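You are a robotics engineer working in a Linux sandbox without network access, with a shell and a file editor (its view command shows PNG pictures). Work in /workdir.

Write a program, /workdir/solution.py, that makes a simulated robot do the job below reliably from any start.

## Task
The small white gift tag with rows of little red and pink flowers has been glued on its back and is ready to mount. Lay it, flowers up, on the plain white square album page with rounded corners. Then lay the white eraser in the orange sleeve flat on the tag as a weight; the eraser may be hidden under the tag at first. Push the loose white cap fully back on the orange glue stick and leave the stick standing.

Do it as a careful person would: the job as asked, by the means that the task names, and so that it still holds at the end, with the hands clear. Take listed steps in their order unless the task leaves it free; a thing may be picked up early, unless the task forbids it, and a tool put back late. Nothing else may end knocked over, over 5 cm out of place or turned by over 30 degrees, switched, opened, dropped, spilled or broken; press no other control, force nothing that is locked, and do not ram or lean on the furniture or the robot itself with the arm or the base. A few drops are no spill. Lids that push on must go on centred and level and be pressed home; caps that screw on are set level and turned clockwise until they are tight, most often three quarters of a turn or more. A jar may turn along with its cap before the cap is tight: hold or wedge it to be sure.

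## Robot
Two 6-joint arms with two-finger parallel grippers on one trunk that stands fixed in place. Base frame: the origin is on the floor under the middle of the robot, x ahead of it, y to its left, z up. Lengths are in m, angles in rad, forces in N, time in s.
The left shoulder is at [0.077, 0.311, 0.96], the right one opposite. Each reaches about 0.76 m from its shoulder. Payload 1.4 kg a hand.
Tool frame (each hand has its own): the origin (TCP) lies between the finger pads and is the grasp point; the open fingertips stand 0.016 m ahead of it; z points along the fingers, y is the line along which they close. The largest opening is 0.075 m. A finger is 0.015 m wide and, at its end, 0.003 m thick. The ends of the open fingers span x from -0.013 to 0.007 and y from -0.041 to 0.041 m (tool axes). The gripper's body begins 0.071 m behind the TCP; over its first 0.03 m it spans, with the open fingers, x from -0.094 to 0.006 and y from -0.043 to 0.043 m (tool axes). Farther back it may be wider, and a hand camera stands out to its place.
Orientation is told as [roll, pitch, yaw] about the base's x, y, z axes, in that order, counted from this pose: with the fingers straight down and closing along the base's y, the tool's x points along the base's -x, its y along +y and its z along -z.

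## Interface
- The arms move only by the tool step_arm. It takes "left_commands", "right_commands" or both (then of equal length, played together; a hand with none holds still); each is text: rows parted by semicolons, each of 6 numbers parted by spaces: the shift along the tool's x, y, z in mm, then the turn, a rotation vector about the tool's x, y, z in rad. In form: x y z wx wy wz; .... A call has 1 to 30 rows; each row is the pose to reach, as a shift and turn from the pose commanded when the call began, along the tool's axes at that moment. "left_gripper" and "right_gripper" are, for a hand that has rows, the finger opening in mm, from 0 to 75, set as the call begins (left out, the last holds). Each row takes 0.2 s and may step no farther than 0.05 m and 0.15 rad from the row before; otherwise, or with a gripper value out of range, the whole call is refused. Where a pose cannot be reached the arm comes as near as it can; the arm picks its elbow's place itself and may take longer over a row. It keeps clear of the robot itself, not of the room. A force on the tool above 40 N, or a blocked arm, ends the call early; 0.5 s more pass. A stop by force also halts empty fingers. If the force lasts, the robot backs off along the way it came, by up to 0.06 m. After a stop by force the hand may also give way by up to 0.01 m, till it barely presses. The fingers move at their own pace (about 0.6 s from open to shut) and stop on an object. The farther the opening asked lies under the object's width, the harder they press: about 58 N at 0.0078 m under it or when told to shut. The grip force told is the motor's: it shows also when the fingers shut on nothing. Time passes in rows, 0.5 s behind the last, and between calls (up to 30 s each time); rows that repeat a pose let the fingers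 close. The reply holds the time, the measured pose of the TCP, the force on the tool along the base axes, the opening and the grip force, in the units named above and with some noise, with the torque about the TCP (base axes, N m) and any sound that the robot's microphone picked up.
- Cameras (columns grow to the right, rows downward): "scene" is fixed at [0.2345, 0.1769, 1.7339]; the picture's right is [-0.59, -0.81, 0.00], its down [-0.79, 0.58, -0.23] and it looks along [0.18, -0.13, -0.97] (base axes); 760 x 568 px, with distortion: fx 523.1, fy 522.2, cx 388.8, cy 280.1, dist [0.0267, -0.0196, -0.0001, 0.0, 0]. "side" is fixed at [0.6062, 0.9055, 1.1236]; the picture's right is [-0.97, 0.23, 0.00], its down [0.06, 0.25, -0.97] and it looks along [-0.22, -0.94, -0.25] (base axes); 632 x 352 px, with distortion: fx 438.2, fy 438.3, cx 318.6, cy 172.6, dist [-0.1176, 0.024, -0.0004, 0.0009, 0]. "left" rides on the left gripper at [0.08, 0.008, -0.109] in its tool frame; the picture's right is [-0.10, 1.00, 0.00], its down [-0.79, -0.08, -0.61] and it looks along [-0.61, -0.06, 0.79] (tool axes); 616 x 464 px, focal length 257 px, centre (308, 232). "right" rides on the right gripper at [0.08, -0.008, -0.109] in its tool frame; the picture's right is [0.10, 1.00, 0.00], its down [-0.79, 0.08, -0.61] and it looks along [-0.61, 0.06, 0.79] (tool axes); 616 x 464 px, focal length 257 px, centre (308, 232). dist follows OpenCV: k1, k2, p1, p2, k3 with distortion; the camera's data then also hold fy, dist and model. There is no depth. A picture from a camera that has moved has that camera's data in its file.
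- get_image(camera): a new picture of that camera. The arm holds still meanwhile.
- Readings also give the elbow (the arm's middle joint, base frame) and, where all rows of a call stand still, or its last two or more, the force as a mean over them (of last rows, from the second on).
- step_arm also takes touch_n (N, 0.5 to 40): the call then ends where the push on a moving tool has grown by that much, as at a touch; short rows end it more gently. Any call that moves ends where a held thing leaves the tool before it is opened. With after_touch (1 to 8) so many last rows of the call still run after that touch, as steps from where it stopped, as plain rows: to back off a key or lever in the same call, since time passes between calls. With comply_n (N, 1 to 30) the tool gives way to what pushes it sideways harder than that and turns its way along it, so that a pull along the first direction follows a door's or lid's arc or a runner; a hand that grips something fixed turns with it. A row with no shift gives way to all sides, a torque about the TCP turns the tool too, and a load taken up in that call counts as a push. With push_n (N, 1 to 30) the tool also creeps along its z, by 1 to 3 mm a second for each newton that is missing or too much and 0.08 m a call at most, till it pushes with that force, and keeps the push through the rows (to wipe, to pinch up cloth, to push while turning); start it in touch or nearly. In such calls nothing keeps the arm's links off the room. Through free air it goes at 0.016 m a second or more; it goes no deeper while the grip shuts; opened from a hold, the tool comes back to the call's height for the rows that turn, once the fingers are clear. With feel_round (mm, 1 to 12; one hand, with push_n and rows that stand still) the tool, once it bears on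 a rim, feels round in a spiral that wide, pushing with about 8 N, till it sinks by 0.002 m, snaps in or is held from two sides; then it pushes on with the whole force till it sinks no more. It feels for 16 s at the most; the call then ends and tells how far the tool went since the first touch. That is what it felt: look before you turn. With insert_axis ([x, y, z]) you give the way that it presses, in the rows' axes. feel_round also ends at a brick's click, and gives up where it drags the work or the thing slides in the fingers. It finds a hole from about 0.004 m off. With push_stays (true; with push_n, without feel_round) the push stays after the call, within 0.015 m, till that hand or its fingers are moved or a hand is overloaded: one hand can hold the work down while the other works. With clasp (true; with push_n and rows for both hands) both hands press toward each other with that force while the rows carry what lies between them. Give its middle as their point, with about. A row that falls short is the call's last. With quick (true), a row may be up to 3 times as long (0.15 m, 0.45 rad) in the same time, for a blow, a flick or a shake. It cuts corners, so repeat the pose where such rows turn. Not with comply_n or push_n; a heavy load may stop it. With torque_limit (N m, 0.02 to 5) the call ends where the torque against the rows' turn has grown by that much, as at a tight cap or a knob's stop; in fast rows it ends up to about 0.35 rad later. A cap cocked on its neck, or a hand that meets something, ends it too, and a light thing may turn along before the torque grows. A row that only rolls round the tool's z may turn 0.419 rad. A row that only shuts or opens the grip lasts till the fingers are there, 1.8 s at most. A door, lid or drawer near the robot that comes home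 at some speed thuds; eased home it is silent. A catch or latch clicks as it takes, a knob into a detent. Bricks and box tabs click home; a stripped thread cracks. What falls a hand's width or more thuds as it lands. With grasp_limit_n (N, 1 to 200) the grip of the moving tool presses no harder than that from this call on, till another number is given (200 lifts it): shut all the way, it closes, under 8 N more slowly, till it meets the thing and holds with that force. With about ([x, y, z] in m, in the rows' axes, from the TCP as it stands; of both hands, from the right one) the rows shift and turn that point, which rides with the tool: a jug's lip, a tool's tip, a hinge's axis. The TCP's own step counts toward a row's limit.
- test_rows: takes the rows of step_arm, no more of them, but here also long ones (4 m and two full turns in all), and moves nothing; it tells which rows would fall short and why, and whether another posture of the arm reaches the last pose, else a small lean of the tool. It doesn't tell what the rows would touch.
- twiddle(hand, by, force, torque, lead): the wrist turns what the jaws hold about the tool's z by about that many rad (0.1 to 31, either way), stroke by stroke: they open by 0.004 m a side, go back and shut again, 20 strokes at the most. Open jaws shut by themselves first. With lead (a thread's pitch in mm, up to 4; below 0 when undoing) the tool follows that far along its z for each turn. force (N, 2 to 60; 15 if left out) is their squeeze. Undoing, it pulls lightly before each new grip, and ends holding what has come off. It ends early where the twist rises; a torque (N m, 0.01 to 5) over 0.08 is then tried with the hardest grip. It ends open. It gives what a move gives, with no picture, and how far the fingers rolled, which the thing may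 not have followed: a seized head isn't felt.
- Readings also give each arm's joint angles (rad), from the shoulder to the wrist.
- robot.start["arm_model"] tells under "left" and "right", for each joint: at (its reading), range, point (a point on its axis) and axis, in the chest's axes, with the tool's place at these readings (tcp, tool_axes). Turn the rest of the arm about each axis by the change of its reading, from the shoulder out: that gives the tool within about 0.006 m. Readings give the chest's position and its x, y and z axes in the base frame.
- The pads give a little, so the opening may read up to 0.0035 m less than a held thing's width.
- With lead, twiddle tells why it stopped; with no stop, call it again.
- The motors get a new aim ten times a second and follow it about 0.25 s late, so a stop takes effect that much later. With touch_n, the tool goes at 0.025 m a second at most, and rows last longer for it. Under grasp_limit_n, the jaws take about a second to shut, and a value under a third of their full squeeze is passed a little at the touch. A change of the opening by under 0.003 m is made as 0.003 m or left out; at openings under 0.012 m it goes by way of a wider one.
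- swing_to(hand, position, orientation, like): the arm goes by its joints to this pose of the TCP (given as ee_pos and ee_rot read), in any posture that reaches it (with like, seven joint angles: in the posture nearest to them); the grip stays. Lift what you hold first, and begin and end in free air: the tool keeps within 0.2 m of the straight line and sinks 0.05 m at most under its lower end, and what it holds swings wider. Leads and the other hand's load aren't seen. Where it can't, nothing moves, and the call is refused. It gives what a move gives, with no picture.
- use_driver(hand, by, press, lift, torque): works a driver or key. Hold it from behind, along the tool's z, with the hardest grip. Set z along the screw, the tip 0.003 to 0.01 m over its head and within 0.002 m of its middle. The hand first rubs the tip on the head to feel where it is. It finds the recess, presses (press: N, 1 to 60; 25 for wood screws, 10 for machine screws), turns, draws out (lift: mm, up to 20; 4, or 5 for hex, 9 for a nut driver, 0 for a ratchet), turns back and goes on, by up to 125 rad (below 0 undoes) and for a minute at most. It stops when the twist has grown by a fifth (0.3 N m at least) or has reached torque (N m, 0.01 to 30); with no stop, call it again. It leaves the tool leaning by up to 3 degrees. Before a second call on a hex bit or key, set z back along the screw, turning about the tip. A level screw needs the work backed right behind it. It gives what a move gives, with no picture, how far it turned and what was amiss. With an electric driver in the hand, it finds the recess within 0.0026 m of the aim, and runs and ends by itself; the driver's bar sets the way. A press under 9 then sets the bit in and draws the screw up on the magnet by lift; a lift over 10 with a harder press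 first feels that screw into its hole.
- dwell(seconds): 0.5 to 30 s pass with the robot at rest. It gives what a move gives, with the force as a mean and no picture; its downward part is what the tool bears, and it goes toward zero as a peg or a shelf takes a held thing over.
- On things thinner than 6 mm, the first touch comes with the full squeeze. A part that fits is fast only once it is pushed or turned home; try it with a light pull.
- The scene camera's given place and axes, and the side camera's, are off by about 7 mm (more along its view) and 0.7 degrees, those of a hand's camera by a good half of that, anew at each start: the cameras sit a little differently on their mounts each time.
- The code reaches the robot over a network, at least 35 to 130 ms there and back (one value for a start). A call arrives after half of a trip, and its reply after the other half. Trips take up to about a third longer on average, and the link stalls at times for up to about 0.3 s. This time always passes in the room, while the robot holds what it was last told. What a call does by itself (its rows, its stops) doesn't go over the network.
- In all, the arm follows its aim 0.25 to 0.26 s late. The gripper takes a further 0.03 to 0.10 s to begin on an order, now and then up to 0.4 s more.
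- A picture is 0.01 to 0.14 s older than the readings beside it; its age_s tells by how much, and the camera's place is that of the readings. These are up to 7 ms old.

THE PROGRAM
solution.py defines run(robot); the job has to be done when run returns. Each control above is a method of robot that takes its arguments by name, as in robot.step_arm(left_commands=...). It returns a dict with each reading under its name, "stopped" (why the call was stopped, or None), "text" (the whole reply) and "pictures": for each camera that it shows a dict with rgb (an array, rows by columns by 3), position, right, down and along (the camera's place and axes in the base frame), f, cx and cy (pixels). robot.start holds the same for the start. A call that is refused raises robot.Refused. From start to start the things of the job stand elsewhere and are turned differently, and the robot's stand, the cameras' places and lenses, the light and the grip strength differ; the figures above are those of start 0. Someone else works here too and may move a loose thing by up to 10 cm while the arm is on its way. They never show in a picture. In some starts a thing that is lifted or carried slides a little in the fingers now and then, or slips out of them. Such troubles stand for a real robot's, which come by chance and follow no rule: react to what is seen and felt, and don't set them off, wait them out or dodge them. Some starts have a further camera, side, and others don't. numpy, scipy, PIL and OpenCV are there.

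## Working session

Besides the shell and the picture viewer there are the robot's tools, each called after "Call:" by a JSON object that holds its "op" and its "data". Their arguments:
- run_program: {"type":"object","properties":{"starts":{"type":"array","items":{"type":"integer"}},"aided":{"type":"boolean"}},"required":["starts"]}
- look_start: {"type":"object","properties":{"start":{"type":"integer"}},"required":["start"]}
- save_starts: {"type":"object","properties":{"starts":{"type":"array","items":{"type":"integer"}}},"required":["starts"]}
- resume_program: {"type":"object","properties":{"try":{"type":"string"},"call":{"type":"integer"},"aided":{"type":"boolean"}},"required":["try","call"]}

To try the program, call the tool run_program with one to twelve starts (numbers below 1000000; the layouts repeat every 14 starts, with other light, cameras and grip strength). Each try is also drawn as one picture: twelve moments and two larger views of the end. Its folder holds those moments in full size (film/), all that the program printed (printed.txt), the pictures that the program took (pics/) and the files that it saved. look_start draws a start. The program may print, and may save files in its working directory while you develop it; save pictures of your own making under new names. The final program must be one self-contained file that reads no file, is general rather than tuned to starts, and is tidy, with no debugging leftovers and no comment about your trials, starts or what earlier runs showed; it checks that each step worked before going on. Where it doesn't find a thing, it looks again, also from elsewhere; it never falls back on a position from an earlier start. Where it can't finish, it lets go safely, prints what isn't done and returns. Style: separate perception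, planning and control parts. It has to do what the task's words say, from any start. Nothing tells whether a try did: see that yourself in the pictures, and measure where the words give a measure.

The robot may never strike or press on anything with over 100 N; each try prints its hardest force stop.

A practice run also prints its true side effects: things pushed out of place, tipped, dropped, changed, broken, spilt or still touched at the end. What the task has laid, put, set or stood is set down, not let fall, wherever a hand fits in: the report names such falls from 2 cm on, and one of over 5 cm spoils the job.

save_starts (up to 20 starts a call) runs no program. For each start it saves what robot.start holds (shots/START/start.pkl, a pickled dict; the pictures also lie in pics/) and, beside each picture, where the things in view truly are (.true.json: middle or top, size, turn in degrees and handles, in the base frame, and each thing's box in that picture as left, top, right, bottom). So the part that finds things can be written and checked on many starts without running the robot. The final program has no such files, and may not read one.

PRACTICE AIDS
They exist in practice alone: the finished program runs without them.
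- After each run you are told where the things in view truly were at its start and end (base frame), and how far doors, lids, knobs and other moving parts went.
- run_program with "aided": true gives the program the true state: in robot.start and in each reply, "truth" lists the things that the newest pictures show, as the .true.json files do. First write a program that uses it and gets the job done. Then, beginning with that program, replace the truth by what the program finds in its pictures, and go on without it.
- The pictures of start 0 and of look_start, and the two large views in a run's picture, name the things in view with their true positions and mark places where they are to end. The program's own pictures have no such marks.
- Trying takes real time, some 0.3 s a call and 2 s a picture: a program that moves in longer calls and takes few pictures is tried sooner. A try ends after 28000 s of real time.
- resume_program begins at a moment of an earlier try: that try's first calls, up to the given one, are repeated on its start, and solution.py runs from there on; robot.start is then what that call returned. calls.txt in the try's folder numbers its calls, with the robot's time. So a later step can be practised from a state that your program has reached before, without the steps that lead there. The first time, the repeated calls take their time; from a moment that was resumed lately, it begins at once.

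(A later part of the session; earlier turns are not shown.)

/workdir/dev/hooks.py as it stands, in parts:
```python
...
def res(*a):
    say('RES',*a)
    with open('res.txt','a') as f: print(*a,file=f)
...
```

Call:
{"op": "run_program", "data": {"starts": [200,201,202,203,204,205,206,207,208,209,210,211], "aided": true}}

```text
start 200: the program ran to its end; ended at 121 s after 106 calls; force stops 0; side effects: none; picture: runs/067_start200/film.png
truly, at the start (base frame, m): floral tag middle [0.499, 0.21, 0.772], turned -90.0 degrees; album page middle [0.586, -0.077, 0.76], turned -80.0 degrees; eraser middle [0.5, 0.21, 0.766], turned -90.0 degrees; glue stick middle [0.453, -0.326, 0.803], turned -100.0 degrees; glue core middle [0.453, -0.326, 0.823], slid to -0.0 (shut 0.0, open 0.012); glue stick cap middle [0.44, -0.2, 0.777], turned -90.0 degrees; glue stick knob middle [0.453, -0.326, 0.764], turned to -0.0 degrees (shut 0.0, open 720.0); plain gift tag middle [0.683, 0.415, 0.76], turned 121.0 degrees
truly, at the end (base frame, m): floral tag middle [0.586, -0.082, 0.761], turned -150.0 degrees; album page middle [0.586, -0.077, 0.76], turned -80.0 degrees; eraser middle [0.582, -0.082, 0.767], turned -137.0 degrees; glue stick middle [0.451, -0.327, 0.803], turned -99.0 degrees; glue stick cap middle [0.451, -0.327, 0.841], turned -109.0 degrees; glue core middle [0.451, -0.327, 0.823], slid to 0.0 (shut 0.0, open 0.012); glue stick knob middle [0.451, -0.327, 0.764], turned to 0.0 degrees (shut 0.0, open 720.0)
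truly, parts that move: glue core slides from 0 (shut) to 12 (open) mm: -0 at the start, -0 to -0 on the way, 0 at the end; glue stick knob turns from 0 (shut) to 720 (open) degrees: -0 at the start, -0 to -0 on the way, 0 at the end; tag end turns from 0 (shut) to 80 (open) degrees: 0 at the start, 0 to 0 on the way, 0 at the end; clip jaw turns from 0 (shut) to 32 (open) degrees: 2 at the start, 2 to 2 on the way, 2 at the end; tin lid turns from 0 (shut) to 115 (open) degrees: -0 at the start, -0 to -0 on the way, -0 at the end; booklet cover turns from 0 (shut) to 178 (open) degrees: -0 at the start, -0 to -0 on the way, -0 at the end; tag end turns from 0 (shut) to 80 (open) degrees: -0 at the start, -0 to -0 on the way, -0 at the end; tag end turns from 0 (shut) to 80 (open) degrees: -0 at the start, -0 to -0 on the way, 0 at the end

start 201: the program ran to its end; ended at 123 s after 114 calls; force stops 0; side effects: none; picture: runs/067_start201/film.png
truly, at the start (base frame, m): floral tag middle [0.499, 0.21, 0.772], turned -90.0 degrees; album page middle [0.452, 0.008, 0.76], turned 45.0 degrees; eraser middle [0.5, 0.21, 0.766], turned -90.0 degrees; glue stick middle [0.591, -0.196, 0.803], turned 0.0 degrees; glue stick cap middle [0.44, -0.2, 0.777], turned -90.0 degrees; glue core middle [0.591, -0.196, 0.823], slid to -0.0 (shut 0.0, open 0.012); glue stick knob middle [0.591, -0.196, 0.764], turned to -0.0 degrees (shut 0.0, open 720.0)
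truly, at the end (base frame, m): floral tag middle [0.454, 0.007, 0.761], turned -137.0 degrees; album page middle [0.452, 0.008, 0.76], turned 45.0 degrees; eraser middle [0.452, 0.005, 0.767], turned -134.0 degrees; glue stick middle [0.591, -0.196, 0.803], turned 0.0 degrees; glue stick cap middle [0.591, -0.196, 0.841], turned -96.0 degrees
truly, parts that move: glue core slides from 0 (shut) to 12 (open) mm: -0 at the start, -0 to -0 on the way, 0 at the end; glue stick knob turns from 0 (shut) to 720 (open) degrees: -0 at the start, -0 to -0 on the way, 0 at the end; tag end turns from 0 (shut) to 80 (open) degrees: 0 at the start, 0 to 0 on the way, 0 at the end; clip jaw turns from 0 (shut) to 32 (open) degrees: 2 at the start, 2 to 2 on the way, 2 at the end; tin lid turns from 0 (shut) to 115 (open) degrees: -0 at the start, -0 to -0 on the way, -0 at the end; tag end turns from 0 (shut) to 80 (open) degrees: 0 at the start, 0 to 0 on the way, 0 at the end; booklet cover turns from 0 (shut) to 178 (open) degrees: -0 at the start, -0 to -0 on the way, -0 at the end; tag end turns from 0 (shut) to 80 (open) degrees: -0 at the start, -0 to -0 on the way, -0 at the end

start 202: the program ran to its end; ended at 165 s after 138 calls; force stops 0; side effects: none; picture: runs/067_start202/film.png
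truly, at the start (base frame, m): floral tag middle [0.499, 0.26, 0.772], turned -90.0 degrees; album page middle [0.531, -0.038, 0.76], turned 34.0 degrees; eraser middle [0.5, 0.26, 0.766], turned -90.0 degrees; glue stick middle [0.603, -0.134, 0.803], turned 88.0 degrees; glue stick cap middle [0.44, -0.15, 0.777], turned -90.0 degrees; glue core middle [0.603, -0.134, 0.823], slid to -0.0 (shut 0.0, open 0.012); glue stick knob middle [0.603, -0.134, 0.764], turned to -0.0 degrees (shut 0.0, open 720.0)
truly, at the end (base frame, m): floral tag middle [0.532, -0.042, 0.761], turned -148.0 degrees; album page middle [0.531, -0.038, 0.76], turned 34.0 degrees; eraser middle [0.529, -0.042, 0.767], turned -148.0 degrees; glue stick middle [0.601, -0.135, 0.803], turned 88.0 degrees
truly, parts that move: glue core slides from 0 (shut) to 12 (open) mm: -0 at the start, -0 to -0 on the way, -0 at the end; glue stick knob turns from 0 (shut) to 720 (open) degrees: -0 at the start, -0 to -0 on the way, 0 at the end; clip jaw turns from 0 (shut) to 32 (open) degrees: 2 at the start, 2 to 2 on the way, 2 at the end; tag end turns from 0 (shut) to 80 (open) degrees: 0 at the start, 0 to 0 on the way, 0 at the end; tin lid turns from 0 (shut) to 115 (open) degrees: -0 at the start, -0 to -0 on the way, -0 at the end; booklet cover turns from 0 (shut) to 178 (open) degrees: -0 at the start, -0 to -0 on the way, -0 at the end; tag end turns from 0 (shut) to 80 (open) degrees: -0 at the start, -0 to -0 on the way, -0 at the end; tag end turns from 0 (shut) to 80 (open) degrees: 0 at the start, 0 to 0 on the way, 0 at the end

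start 203: the program ran to its end; ended at 116 s after 106 calls; force stops 0; side effects: none; picture: runs/067_start203/film.png
truly, at the start (base frame, m): floral tag middle [0.499, 0.21, 0.772], turned -90.0 degrees; album page middle [0.446, 0.028, 0.76], turned 34.0 degrees; eraser middle [0.5, 0.21, 0.766], turned -90.0 degrees; glue stick middle [0.515, -0.344, 0.803], turned -141.0 degrees; glue stick cap middle [0.44, -0.2, 0.777], turned -90.0 degrees; glue core middle [0.515, -0.344, 0.823], slid to -0.0 (shut 0.0, open 0.012); glue stick knob middle [0.515, -0.344, 0.764], turned to -0.0 degrees (shut 0.0, open 720.0); plain gift tag middle [0.683, 0.415, 0.76], turned 121.0 degrees
truly, at the end (base frame, m): floral tag middle [0.446, 0.026, 0.761], turned -148.0 degrees; album page middle [0.446, 0.028, 0.76], turned 34.0 degrees; eraser middle [0.443, 0.024, 0.767], turned -148.0 degrees; glue stick middle [0.514, -0.344, 0.803], turned -141.0 degrees; glue stick cap middle [0.514, -0.344, 0.841], turned -110.0 degrees; glue stick knob middle [0.514, -0.344, 0.764], turned to 0.0 degrees (shut 0.0, open 720.0)
truly, parts that move: glue core slides from 0 (shut) to 12 (open) mm: -0 at the start, -0 to -0 on the way, 0 at the end; glue stick knob turns from 0 (shut) to 720 (open) degrees: -0 at the start, -0 to -0 on the way, 0 at the end; clip jaw turns from 0 (shut) to 32 (open) degrees: 2 at the start, 2 to 2 on the way, 2 at the end; tag end turns from 0 (shut) to 80 (open) degrees: 0 at the start, 0 to 0 on the way, 0 at the end; tin lid turns from 0 (shut) to 115 (open) degrees: -0 at the start, -0 to -0 on the way, -0 at the end; booklet cover turns from 0 (shut) to 178 (open) degrees: -0 at the start, -0 to -0 on the way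, -0 at the end; tag end turns from 0 (shut) to 80 (open) degrees: -0 at the start, -0 to -0 on the way, -0 at the end; tag end turns from 0 (shut) to 80 (open) degrees: 0 at the start, 0 to 0 on the way, -0 at the end

start 204: the program ran to its end; ended at 120 s after 113 calls; force stops 0; side effects: none; picture: runs/067_start204/film.png
truly, at the start (base frame, m): floral tag middle [0.549, 0.21, 0.772], turned -90.0 degrees; album page middle [0.571, 0.095, 0.76], turned 118.0 degrees; eraser middle [0.55, 0.21, 0.766], turned -90.0 degrees; glue stick middle [0.464, -0.254, 0.803], turned 128.0 degrees; glue core middle [0.464, -0.254, 0.823], slid to -0.0 (shut 0.0, open 0.012); glue stick knob middle [0.464, -0.254, 0.764], turned to -0.0 degrees (shut 0.0, open 720.0); glue stick cap middle [0.49, -0.2, 0.777], turned -90.0 degrees
truly, at the end (base frame, m): floral tag middle [0.573, 0.099, 0.761], turned -62.0 degrees; album page middle [0.571, 0.095, 0.76], turned 118.0 degrees; eraser middle [0.574, 0.095, 0.767], turned -62.0 degrees; glue stick middle [0.464, -0.254, 0.803], turned 128.0 degrees; glue stick cap middle [0.464, -0.254, 0.841], turned -121.0 degrees; glue stick knob middle [0.464, -0.254, 0.764], turned to 0.0 degrees (shut 0.0, open 720.0)
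truly, parts that move: glue core slides from 0 (shut) to 12 (open) mm: -0 at the start, -0 to -0 on the way, 0 at the end; glue stick knob turns from 0 (shut) to 720 (open) degrees: -0 at the start, -0 to -0 on the way, 0 at the end; tag end turns from 0 (shut) to 80 (open) degrees: 0 at the start, 0 to 0 on the way, 0 at the end; clip jaw turns from 0 (shut) to 32 (open) degrees: 2 at the start, 2 to 2 on the way, 2 at the end; tin lid turns from 0 (shut) to 115 (open) degrees: -0 at the start, -0 to -0 on the way, -0 at the end; booklet cover turns from 0 (shut) to 178 (open) degrees: -0 at the start, -0 to -0 on the way, -0 at the end; tag end turns from 0 (shut) to 80 (open) degrees: -0 at the start, -0 to -0 on the way, -0 at the end; tag end turns from 0 (shut) to 80 (open) degrees: -0 at the start, -0 to -0 on the way, -0 at the end

start 205: the program ran to its end; ended at 116 s after 105 calls; force stops 0; side effects: none; picture: runs/067_start205/film.png
truly, at the start (base frame, m): floral tag middle [0.449, 0.26, 0.772], turned -90.0 degrees; album page middle [0.499, 0.016, 0.76], turned 67.0 degrees; eraser middle [0.45, 0.26, 0.766], turned -90.0 degrees; glue stick middle [0.445, -0.126, 0.803], turned -148.0 degrees; glue core middle [0.445, -0.126, 0.823], slid to -0.0 (shut 0.0, open 0.012); glue stick cap middle [0.39, -0.15, 0.777], turned -90.0 degrees; glue stick knob middle [0.445, -0.126, 0.764], turned to -0.0 degrees (shut 0.0, open 720.0); plain gift tag middle [0.633, 0.465, 0.76], turned 121.0 degrees; tag end middle [0.656, 0.479, 0.76], turned to 0.0 degrees (shut 0.0, open 80.0)
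truly, at the end (base frame, m): floral tag middle [0.499, 0.015, 0.761], turned -114.0 degrees; album page middle [0.499, 0.016, 0.76], turned 67.0 degrees; eraser middle [0.498, 0.014, 0.767], turned -114.0 degrees; glue stick middle [0.442, -0.129, 0.803], turned -147.0 degrees; glue stick cap middle [0.442, -0.129, 0.841], turned -92.0 degrees; glue core middle [0.442, -0.129, 0.823], slid to -0.0 (shut 0.0, open 0.012); plain gift tag middle [0.633, 0.465, 0.76], turned 121.0 degrees; rubber stamp middle [0.65, -0.46, 0.792], turned -80.0 degrees; glue stick knob middle [0.442, -0.129, 0.764], turned to -0.0 degrees (shut 0.0, open 720.0)
truly, parts that move: glue core slides from 0 (shut) to 12 (open) mm: -0 at the start, -0 to -0 on the way, -0 at the end; glue stick knob turns from 0 (shut) to 720 (open) degrees: -0 at the start, -0 to -0 on the way, -0 at the end; tag end turns from 0 (shut) to 80 (open) degrees: 0 at the start, 0 to 0 on the way, 0 at the end; clip jaw turns from 0 (shut) to 32 (open) degrees: 2 at the start, 2 to 2 on the way, 2 at the end; tag end turns from 0 (shut) to 80 (open) degrees: 0 at the start, 0 to 0 on the way, 0 at the end; tin lid turns from 0 (shut) to 115 (open) degrees: -0 at the start, -0 to -0 on the way, -0 at the end; booklet cover turns from 0 (shut) to 178 (open) degrees: -0 at the start, -0 to -0 on the way, -0 at the end; tag end turns from 0 (shut) to 80 (open) degrees: -0 at the start, -0 to -0 on the way, -0 at the end

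start 206: the program ran to its end; ended at 117 s after 105 calls; force stops 0; side effects: none; picture: runs/067_start206/film.png
truly, at the start (base frame, m): floral tag middle [0.499, 0.21, 0.772], turned -90.0 degrees; album page middle [0.482, -0.049, 0.76], turned 90.0 degrees; eraser middle [0.5, 0.21, 0.766], turned -90.0 degrees; glue stick middle [0.491, -0.258, 0.803], turned -103.0 degrees; glue core middle [0.491, -0.258, 0.823], slid to -0.0 (shut 0.0, open 0.012); glue stick cap middle [0.44, -0.2, 0.777], turned -90.0 degrees; glue stick knob middle [0.491, -0.258, 0.764], turned to -0.0 degrees (shut 0.0, open 720.0)
truly, at the end (base frame, m): floral tag middle [0.492, -0.049, 0.761], turned -90.0 degrees; album page middle [0.482, -0.049, 0.76], turned 90.0 degrees; eraser middle [0.491, -0.053, 0.767], turned -90.0 degrees; glue stick middle [0.489, -0.258, 0.803], turned -103.0 degrees; glue stick cap middle [0.489, -0.258, 0.841], turned -102.0 degrees; glue core middle [0.489, -0.258, 0.823], slid to 0.0 (shut 0.0, open 0.012); glue stick knob middle [0.489, -0.258, 0.764], turned to 0.0 degrees (shut 0.0, open 720.0)
truly, parts that move: glue core slides from 0 (shut) to 12 (open) mm: -0 at the start, -0 to -0 on the way, 0 at the end; glue stick knob turns from 0 (shut) to 720 (open) degrees: -0 at the start, -0 to -0 on the way, 0 at the end; clip jaw turns from 0 (shut) to 32 (open) degrees: 2 at the start, 2 to 2 on the way, 2 at the end; tag end turns from 0 (shut) to 80 (open) degrees: 0 at the start, 0 to 0 on the way, 0 at the end; tin lid turns from 0 (shut) to 115 (open) degrees: -0 at the start, -0 to -0 on the way, -0 at the end; booklet cover turns from 0 (shut) to 178 (open) degrees: -0 at the start, -0 to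 -0 on the way, -0 at the end; tag end turns from 0 (shut) to 80 (open) degrees: -0 at the start, -0 to -0 on the way, -0 at the end; tag end turns from 0 (shut) to 80 (open) degrees: 0 at the start, 0 to 0 on the way, 0 at the end

start 207: the program ran to its end; ended at 127 s after 111 calls; force stops 0; side effects: none; picture: runs/067_start207/film.png
truly, at the start (base frame, m): floral tag middle [0.499, 0.21, 0.772], turned -90.0 degrees; album page middle [0.523, 0.034, 0.76], turned -85.0 degrees; eraser middle [0.5, 0.21, 0.766], turned -90.0 degrees; glue stick middle [0.622, -0.227, 0.803], turned 18.0 degrees; glue stick cap middle [0.44, -0.2, 0.777], turned -90.0 degrees; glue core middle [0.622, -0.227, 0.823], slid to -0.0 (shut 0.0, open 0.012); glue stick knob middle [0.622, -0.227, 0.764], turned to -0.0 degrees (shut 0.0, open 720.0)
truly, at the end (base frame, m): floral tag middle [0.524, 0.035, 0.761], turned -85.0 degrees; album page middle [0.523, 0.034, 0.76], turned -85.0 degrees; eraser middle [0.524, 0.032, 0.767], turned -85.0 degrees; glue stick middle [0.622, -0.227, 0.803], turned 17.0 degrees
truly, parts that move: glue core slides from 0 (shut) to 12 (open) mm: -0 at the start, -0 to -0 on the way, 0 at the end; glue stick knob turns from 0 (shut) to 720 (open) degrees: -0 at the start, -0 to -0 on the way, 0 at the end; clip jaw turns from 0 (shut) to 32 (open) degrees: 2 at the start, 2 to 2 on the way, 2 at the end; tag end turns from 0 (shut) to 80 (open) degrees: 0 at the start, 0 to 0 on the way, 0 at the end; tin lid turns from 0 (shut) to 115 (open) degrees: -0 at the start, -0 to -0 on the way, -0 at the end; booklet cover turns from 0 (shut) to 178 (open) degrees: -0 at the start, -0 to -0 on the way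, -0 at the end; tag end turns from 0 (shut) to 80 (open) degrees: -0 at the start, -0 to -0 on the way, -0 at the end; tag end turns from 0 (shut) to 80 (open) degrees: 0 at the start, 0 to 0 on the way, 0 at the end

start 208: the program ran to its end; ended at 121 s after 109 calls; force stops 0; side effects: none; picture: runs/067_start208/film.png
truly, at the start (base frame, m): floral tag middle [0.549, 0.21, 0.772], turned -90.0 degrees; album page middle [0.674, -0.007, 0.76], turned -150.0 degrees; eraser middle [0.55, 0.21, 0.766], turned -90.0 degrees; glue stick middle [0.543, -0.143, 0.803], turned -72.0 degrees; glue stick cap middle [0.49, -0.2, 0.777], turned -90.0 degrees; glue core middle [0.543, -0.143, 0.823], slid to -0.0 (shut 0.0, open 0.012); glue stick knob middle [0.543, -0.143, 0.764], turned to -0.0 degrees (shut 0.0, open 720.0)
truly, at the end (base frame, m): floral tag middle [0.676, -0.008, 0.761], turned -137.0 degrees; album page middle [0.674, -0.007, 0.76], turned -150.0 degrees; eraser middle [0.672, -0.008, 0.767], turned -124.0 degrees; glue stick middle [0.543, -0.143, 0.803], turned -72.0 degrees
truly, parts that move: glue core slides from 0 (shut) to 12 (open) mm: -0 at the start, -0 to -0 on the way, 0 at the end; glue stick knob turns from 0 (shut) to 720 (open) degrees: -0 at the start, -0 to -0 on the way, 0 at the end; clip jaw turns from 0 (shut) to 32 (open) degrees: 2 at the start, 2 to 2 on the way, 2 at the end; tag end turns from 0 (shut) to 80 (open) degrees: 0 at the start, 0 to 0 on the way, -0 at the end; tin lid turns from 0 (shut) to 115 (open) degrees: -0 at the start, -0 to -0 on the way, -0 at the end; booklet cover turns from 0 (shut) to 178 (open) degrees: -0 at the start, -0 to -0 on the way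, -0 at the end; tag end turns from 0 (shut) to 80 (open) degrees: 0 at the start, 0 to 0 on the way, 0 at the end; tag end turns from 0 (shut) to 80 (open) degrees: -0 at the start, -0 to -0 on the way, -0 at the end

start 209: the program ran to its end; ended at 118 s after 109 calls; force stops 0; side effects: none; picture: runs/067_start209/film.png
truly, at the start (base frame, m): floral tag middle [0.499, 0.21, 0.772], turned -90.0 degrees; album page middle [0.559, 0.062, 0.76], turned -159.0 degrees; eraser middle [0.5, 0.21, 0.766], turned -90.0 degrees; glue stick middle [0.61, -0.207, 0.803], turned -128.0 degrees; glue stick cap middle [0.44, -0.2, 0.777], turned -90.0 degrees; glue core middle [0.61, -0.207, 0.823], slid to -0.0 (shut 0.0, open 0.012); glue stick knob middle [0.61, -0.207, 0.764], turned to -0.0 degrees (shut 0.0, open 720.0)
truly, at the end (base frame, m): floral tag middle [0.561, 0.065, 0.761], turned -68.0 degrees; album page middle [0.559, 0.062, 0.76], turned -159.0 degrees; eraser middle [0.563, 0.062, 0.767], turned -68.0 degrees; glue stick middle [0.609, -0.207, 0.803], turned -128.0 degrees
truly, parts that move: glue core slides from 0 (shut) to 12 (open) mm: -0 at the start, -0 to -0 on the way, 0 at the end; glue stick knob turns from 0 (shut) to 720 (open) degrees: -0 at the start, -0 to 0.1 on the way, 0 at the end; clip jaw turns from 0 (shut) to 32 (open) degrees: 2 at the start, 2 to 2 on the way, 2 at the end; tag end turns from 0 (shut) to 80 (open) degrees: 0 at the start, 0 to 0 on the way, 0 at the end; tin lid turns from 0 (shut) to 115 (open) degrees: -0 at the start, -0 to -0 on the way, -0 at the end; booklet cover turns from 0 (shut) to 178 (open) degrees: -0 at the start, -0 to -0 on the way, -0 at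 the end; tag end turns from 0 (shut) to 80 (open) degrees: -0 at the start, -0 to -0 on the way, -0 at the end; tag end turns from 0 (shut) to 80 (open) degrees: 0 at the start, 0 to 0 on the way, 0 at the end

start 210: the program ran to its end; ended at 135 s after 113 calls; force stops 0; side effects: none; picture: runs/067_start210/film.png
truly, at the start (base frame, m): floral tag middle [0.549, 0.26, 0.772], turned -90.0 degrees; album page middle [0.501, -0.004, 0.76], turned -84.0 degrees; eraser middle [0.55, 0.26, 0.766], turned -90.0 degrees; glue stick middle [0.564, -0.086, 0.803], turned 30.0 degrees; glue stick cap middle [0.49, -0.15, 0.777], turned -90.0 degrees; glue core middle [0.564, -0.086, 0.823], slid to -0.0 (shut 0.0, open 0.012); glue stick knob middle [0.564, -0.086, 0.764], turned to -0.0 degrees (shut 0.0, open 720.0)
truly, at the end (base frame, m): floral tag middle [0.499, 0.0, 0.761], turned -88.0 degrees; album page middle [0.501, -0.004, 0.76], turned -84.0 degrees; eraser middle [0.499, -0.003, 0.767], turned -87.0 degrees; glue stick middle [0.564, -0.086, 0.803], turned 30.0 degrees
truly, parts that move: glue core slides from 0 (shut) to 12 (open) mm: -0 at the start, -0 to -0 on the way, 0 at the end; glue stick knob turns from 0 (shut) to 720 (open) degrees: -0 at the start, -0 to -0 on the way, 0 at the end; tag end turns from 0 (shut) to 80 (open) degrees: 0 at the start, 0 to 0 on the way, 0 at the end; clip jaw turns from 0 (shut) to 32 (open) degrees: 2 at the start, 2 to 2 on the way, 2 at the end; tin lid turns from 0 (shut) to 115 (open) degrees: -0 at the start, -0 to -0 on the way, -0 at the end; tag end turns from 0 (shut) to 80 (open) degrees: 0 at the start, 0 to 0 on the way, 0 at the end; booklet cover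 turns from 0 (shut) to 178 (open) degrees: -0 at the start, -0 to -0 on the way, -0 at the end; tag end turns from 0 (shut) to 80 (open) degrees: -0 at the start, -0 to -0 on the way, -0 at the end

start 211: the program ran to its end; ended at 120 s after 109 calls; force stops 0; side effects: none; picture: runs/067_start211/film.png
truly, at the start (base frame, m): floral tag middle [0.499, 0.26, 0.772], turned -90.0 degrees; album page middle [0.464, -0.014, 0.76], turned -2.0 degrees; eraser middle [0.5, 0.26, 0.766], turned -90.0 degrees; glue stick middle [0.477, -0.237, 0.803], turned -41.0 degrees; glue stick cap middle [0.44, -0.15, 0.777], turned -90.0 degrees; glue core middle [0.477, -0.237, 0.823], slid to -0.0 (shut 0.0, open 0.012); glue stick knob middle [0.477, -0.237, 0.764], turned to -0.0 degrees (shut 0.0, open 720.0)
truly, at the end (base frame, m): floral tag middle [0.466, -0.016, 0.761], turned -93.0 degrees; album page middle [0.464, -0.014, 0.76], turned -2.0 degrees; eraser middle [0.465, -0.019, 0.767], turned -89.0 degrees; glue stick middle [0.475, -0.238, 0.803], turned -41.0 degrees; glue stick cap middle [0.475, -0.238, 0.841], turned -106.0 degrees; glue core middle [0.475, -0.238, 0.823], slid to -0.0 (shut 0.0, open 0.012); glue stick knob middle [0.475, -0.238, 0.764], turned to 0.0 degrees (shut 0.0, open 720.0)
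truly, parts that move: glue core slides from 0 (shut) to 12 (open) mm: -0 at the start, -0 to -0 on the way, -0 at the end; glue stick knob turns from 0 (shut) to 720 (open) degrees: -0 at the start, -0 to -0 on the way, 0 at the end; tag end turns from 0 (shut) to 80 (open) degrees: 0 at the start, 0 to 0 on the way, 0 at the end; clip jaw turns from 0 (shut) to 32 (open) degrees: 2 at the start, 2 to 2 on the way, 2 at the end; tin lid turns from 0 (shut) to 115 (open) degrees: -0 at the start, -0 to -0 on the way, -0 at the end; booklet cover turns from 0 (shut) to 178 (open) degrees: -0 at the start, -0 to -0 on the way, -0 at the end; tag end turns from 0 (shut) to 80 (open) degrees: -0 at the start, -0 to -0 on the way, -0 at the end; tag end turns from 0 (shut) to 80 (open) degrees: 0 at the start, 0 to 0 on the way, 0 at the end
```

```bash
cd /workdir; cat > dev/sum.sh <<'E'
#!/bin/bash
cd /workdir; R=$1
python3 dev/margins.py $R | cut -c1-130; grep -H "TROUBLE\|rests" runs/${R}_*/res.txt | cut -c6-200
for d in runs/${R}_*; do echo ${d##*start} $(grep -c "  seat" $d/res.txt) $(grep -m1 "  seat" $d/res.txt | cut -c7-28) $(grep "  seat" $d/res.txt | tail -1 | sed 's/.* z //') $(grep "^eraser" $d/res.txt | sed 's/.*true//' | cut -c1-40); done; cat runs/${R}_*/printed.txt
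E
chmod +x dev/sum.sh; dev/sum.sh 067
```

```text
capped-open 12 median 0.33 max 0.36 low 0.24:067_202 0.25:067_209 0.27:067_201 0.28:067_207 0.3:067_204 0.31:067_211 0.33:067_200
confirm 2 median 0.68 max 0.68 low 0.57:067_204/23 0.68:067_202/21
fit album page 72 median 0.97 max 0.99 low 0.94:067_200/14 0.94:067_200/7 0.94:067_205/14 0.94:067_208/14 0.94:067_208/15 0.95:067
fit cap 36 median 0.89 max 0.95 low 0.56:067_204/23 0.68:067_202/21 0.73:067_203/21 0.75:067_209/21 0.76:067_207/21 0.79:067_201/2
fit capped glue stick 12 median 0.76 max 0.83 low 0.71:067_207/34 0.72:067_201/34 0.72:067_204/33 0.74:067_209/31 0.75:067_200/31 
fit eraser 52 median 0.86 max 0.94 low 0.71:067_208/11 0.75:067_200/12 0.76:067_204/11 0.76:067_208/10 0.76:067_208/12 0.78:067_20
fit floral tag 36 median 0.94 max 0.98 low 0.88:067_205/3 0.9:067_208/2 0.91:067_206/2 0.91:067_208/3 0.92:067_206/3 0.92:067_209/
fit glue stick 60 median 0.68 max 0.83 low 0.57:067_211/24 0.58:067_206/25 0.59:067_200/24 0.59:067_207/26 0.59:067_207/27 0.6:067
flowers long 24 median 64 max 65 low 63:067_201 63:067_210 63:067_211 63:067_211 64:067_200 64:067_200 64:067_201
flowers short 24 median 45 max 46 low 44:067_210 44:067_211 45:067_200 45:067_202 45:067_202 45:067_203 45:067_203
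neck 68 median 0.74 max 0.82 low 0.65:067_204 0.67:067_204 0.68:067_204 0.69:067_200 0.69:067_200 0.69:067_200 0.69:067_200
ridge 12 median 2.14 max 2.27 low 1.97:067_201 2.05:067_206 2.05:067_211 2.08:067_208 2.08:067_210 2.09:067_207 2.14:067_203
067_start202/res.txt:TROUBLE the cap does not go over the neck tag[532,-42,761]-148/0 page[531,-38,760]34/0 eraser[529,-42,767]-148/0 stick[606,-132,803]88/5 cap[607,-131,853]-94/1
067_start204/res.txt:TROUBLE the eraser has moved tag[573,99,761]-62/0 page[571,95,760]118/0 eraser[629,206,766]-89/0 stick[464,-254,803]128/0 cap[490,-200,777]-90/0
067_start210/res.txt:TROUBLE the eraser has moved tag[499,0,761]-88/0 page[501,-4,760]-84/0 eraser[535,336,766]-95/0 stick[564,-86,803]30/0 cap[490,-150,777]-90/0
200 5 [-0.6 0.09 3.95] t 13.5 snap ((0.841, 2), 1) ', array([-4., 0., 6.]), -137.0, -150.
201 5 [-0.14 0.06 1.26] t 13.5 snap ((0.841, 2), 2) ', array([-2., -2., 6.]), -134.0, -137.
202 13 [ 0.07 0.66 -1.05] t 14.5 snap ((0.841, 0), 0) ', array([-3., 0., 6.]), -148.0, -148.
203 5 [ 0.54 -0.15 2.71] t 13.5 snap ((0.841, 2), 2) ', array([-3., -2., 6.]), -148.0, -148.
204 5 [-0.76 0.18 6.63] t 11.8 snap ((0.841, 1), 1) ', array([ 1., -4., 6.]), -62.0, -62.0)
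205 5 [1.9 0.11 0.28] tilt 13.4 snap ((0.841, 0), 0) ', array([-1., -1., 6.]), -114.0, -114.
206 5 [-0.68 -0.08 2.34] t 12.4 snap ((0.841, 1), 0) ', array([-1., -4., 6.]), -90.0, -90.0)
207 5 [-0.61 0.12 4.33] t 12.3 snap ((0.841, 2), 2) ', array([ 0., -3., 6.]), -85.0, -85.0)
208 5 [-0.65 -0.01 3.76] t 13.6 snap ((0.841, 0), 0) ', array([-4., 0., 6.]), -124.0, -137.
209 5 [0.71 0.33 0.14] tilt 13.9 snap ((0.841, 1), 1) ', array([ 2., -3., 6.]), -68.0, -68.0)
210 5 [-0.23 0.03 3.25] t 14.1 snap ((0.841, 1), 1) ', array([ 0., -3., 6.]), -87.0, -88.0)
211 5 [-0.03 -0.19 1.5 ] t 12.6 snap ((0.841, 1), 1) ', array([-1., -3., 6.]), -89.0, -93.0)
```

```bash
cd /workdir; cat runs/067_start206/res.txt | cut -c1-170 | head -8; cat runs/067_start202/res.txt | cut -c1-170; grep -h "^tag on" runs/06[1-7]_*/res.txt | sed 's/.*array(\[//' | python3 -c "
import sys,numpy as np
q=[np.hypot(*map(float,l.split(']')[0].split(',')[:2])) for l in sys.stdin if l[0] in ' -0123456789']; print(len(q),np.sort(q).round()[::-1])"
```

```text
tag on page [ 9.9 -2.2] 0 ('true', array([10.,  0.,  1.]), -90.0, 90.0)
  eraser z [ 8.3   0.62 28.1 ] (array([ 9.,  0., 28.]),)
  eraser z [ 8.18  0.1  15.87] (array([ 9., -1., 16.]),)
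  eraser release [10.23 -1.64  8.87]
eraser [ 0.13 -1.72  0.61] ('true', array([-1., -4.,  6.]), -90.0, -90.0)
  over neck [  1.5    1.43 -10.47] (array([-15.,  -3.,  61.]),)
  over neck [0.37 0.04 0.55] (array([-14.,  -2.,  50.]),)
  seat [-0.68 -0.08  2.34] tilt [6.75 0.82 0.  ] z 0.6  ((0.852, 2), 7)
tag on page [-1.05 -4.84] -2 ('true', array([ 1., -4.,  1.]), -148.0, 34.0)
  eraser z [ 0.18 -0.11 26.39] (array([ 0., -1., 27.]),)
  eraser z [ 0.27 -3.81 17.  ] (array([ 0., -4., 17.]),)
  eraser release [-0.79 -3.77  7.9 ]
eraser [-0.07  1.27  1.36] ('true', array([-3.,  0.,  6.]), -148.0, -148.0)
SLID [-0.14  0.02  0.45 -0.02  5.05 -0.13]
SLID [-0.69  0.07 -0.69 -0.23 -5.2   0.28]
  over neck [ 0.85  0.24 -8.85] (array([-12.,  -4.,  59.]),)
  over neck [-1.71  0.35  0.5 ] (array([-10.,  -4.,  50.]),)
  seat [ 0.07  0.66 -1.05] tilt [ 2.   -1.14  0.  ] z 1.2  ((0.853, 1), 2)
  seat [-1.52  0.77  0.62] tilt [-0.31  0.14  0.  ] z 2.1  ((0.853, 0), 0)
  seat [-1.28  0.75  0.4 ] tilt [-0.16  0.17  0.  ] z 2.7  ((0.852, 0), 0)
  seat [-1.93  0.53  0.44] tilt [ 0.19 -0.18  0.  ] z 2.4  ((0.852, 1), 0)
  seat [-2.42  0.4   0.43] tilt [0.24 0.01 0.  ] z 2.9  ((0.852, 0), 0)
  seat [-2.58  0.39  0.41] tilt [-0.35 -0.02  0.  ] z 4.0  ((0.852, 0), 1)
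  seat [1.81 0.6  0.68] tilt [4.52 1.91 0.  ] z 2.3  ((0.853, 1), 5)
TROUBLE the cap does not go over the neck tag[532,-42,761]-148/0 page[531,-38,760]34/0 eraser[529,-42,767]-148/0 stick[606,-132,803]88/5 cap[607,-131,853]-94/1
  seat [ -3.26   0.15 -12.83] tilt [0.8  0.14 0.  ] z -10.7  ((0.863, 1), 0)
  over neck [-0.04 -0.65 -8.56] (array([-11.,  -3.,  59.]),)
  over neck [ 0.07 -0.08 -0.08] (array([-11.,  -3.,  51.]),)
  seat [-0.17  0.04  1.57] tilt [ 3.95 -0.45  0.  ] z 1.5  ((0.852, 1), 4)
  seat [ 0.24 -0.08  7.61] tilt [-0.46 -0.3   0.  ] z 8.4  ((0.845, 1), 0)
  seat [-0.13 -0.07 11.09] tilt [ 0.28 -0.17  0.  ] z 12.9  ((0.842, 1), 1)
  seat [-0.49 -0.07 12.7 ] tilt [ 0.22 -0.12  0.  ] z 15.9 snap ((0.841, 0), 0)
  seat [-0.59 -0.07 12.75] tilt [-0.1  -0.14  0.  ] z 14.5 snap ((0.841, 0), 0)
  capped 0.75 open 0.51
END tag[532,-42,761]-148/0 page[531,-38,760]34/0 eraser[529,-42,767]-148/0 stick[601,-135,803]88/0 cap[601,-135,841]-94/0
60 [10.  7.  7.  6.  6.  5.  5.  5.  5.  5.  5.  4.  4.  4.  4.  4.  4.  4.
  4.  4.  4.  4.  4.  4.  4.  4.  4.  4.  4.  4.  3.  3.  3.  3.  3.  3.
  2.  2.  2.  2.  2.  2.  2.  2.  2.  2.  2.  2.  2.  1.  1.  1.  1.  1.
  1.  1.  1.  1.  1.  1.]
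```

```bash
cd /workdir; ls runs/067_start206/film runs/067_start206/pics | tr '\n' ' ' | cut -c1-900; grep -n "plan\|track" runs/067_start206/dev.txt | head -20
```

```text
runs/067_start206/film: 00_0s.png 01_7s.png 02_18s.png 03_30s.png 04_41s.png 05_52s.png 06_65s.png 07_73s.png 08_85s.png 09_105s.png 10_117s.png 11_117s.png  runs/067_start206/pics: 000_left.json 000_left.png 000_right.json 000_right.png 000_scene.json 000_scene.png 000_side.json 000_side.png 003_scene.json 003_scene.png 006_left.json 006_left.png 012_left.json 012_left.png 015_left.json 015_left.png 022_left.json 022_left.png 023_scene.json 023_scene.png 026_left.json 026_left.png 028_left.json 028_left.png 040_left.json 040_left.png 041_left.json 041_left.png 046_left.json 046_left.png 048_left.json 048_left.png 052_left.json 052_left.png 058_left.json 058_left.png 061_left.json 061_left.png 063_left.json 063_left.png 070_left.json 070_left.png 076_scene.json 076_scene.png 079_right.json 079_right.png 082_right.json 082_right.png 085_right.json 085_right.png 088_right.json 088_right.pn
15:  plan take the tag score 1.00 [(-3, 31)]
22:  track floral tag [-2.8   3.78 -0.12  0.04 -0.16  3.52]
23:  plan take the tag score 1.00 [(0, 31)]
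28:  track floral tag [-0.13 -0.98 -0.02 -0.07  0.11 -0.14]
38:  plan lay the tag score 0.86 [(1, 31)]
46:  track album page [-22.81   8.65   0.03  -0.12   0.29  -0.37]
47:  plan lay the tag score 0.86 [(1, 31)]
52:  track album page [ 1.54  2.45 -0.03  0.13 -0.26  0.47]
66:  track album page [ 2.68 -3.31 -0.   -0.06  0.03 -0.87]
76:  plan move the eraser score 1.00 [(-1, 62), (0, 62)]
81:  track eraser [-1.88 -0.34  0.01  0.65  1.37  0.71]
82:  plan move the eraser score 1.00 [(0, 62), (0, 62)]
88:  track eraser [-1.2  -0.14  0.01  0.08 -0.12  0.23]
95:  plan lay the eraser score 1.00 [(0, 62)]
101:  track album page [-1.67 -0.65  0.01  0.05 -0.08  0.02]
108:  track album page [-0.18  0.2  -0.01 -0.01  0.04  0.01]
120:  track album page [ 1.39  1.74  0.    0.03 -0.05  0.15]
140:  plan move the cap score 1.00 [(15, 66)]
145:  track cap [-0.06  1.08  0.    0.1  -0.15 -0.  ]
151:  track cap [-0.    0.88  0.   -0.05  0.14 -0.  ]
```

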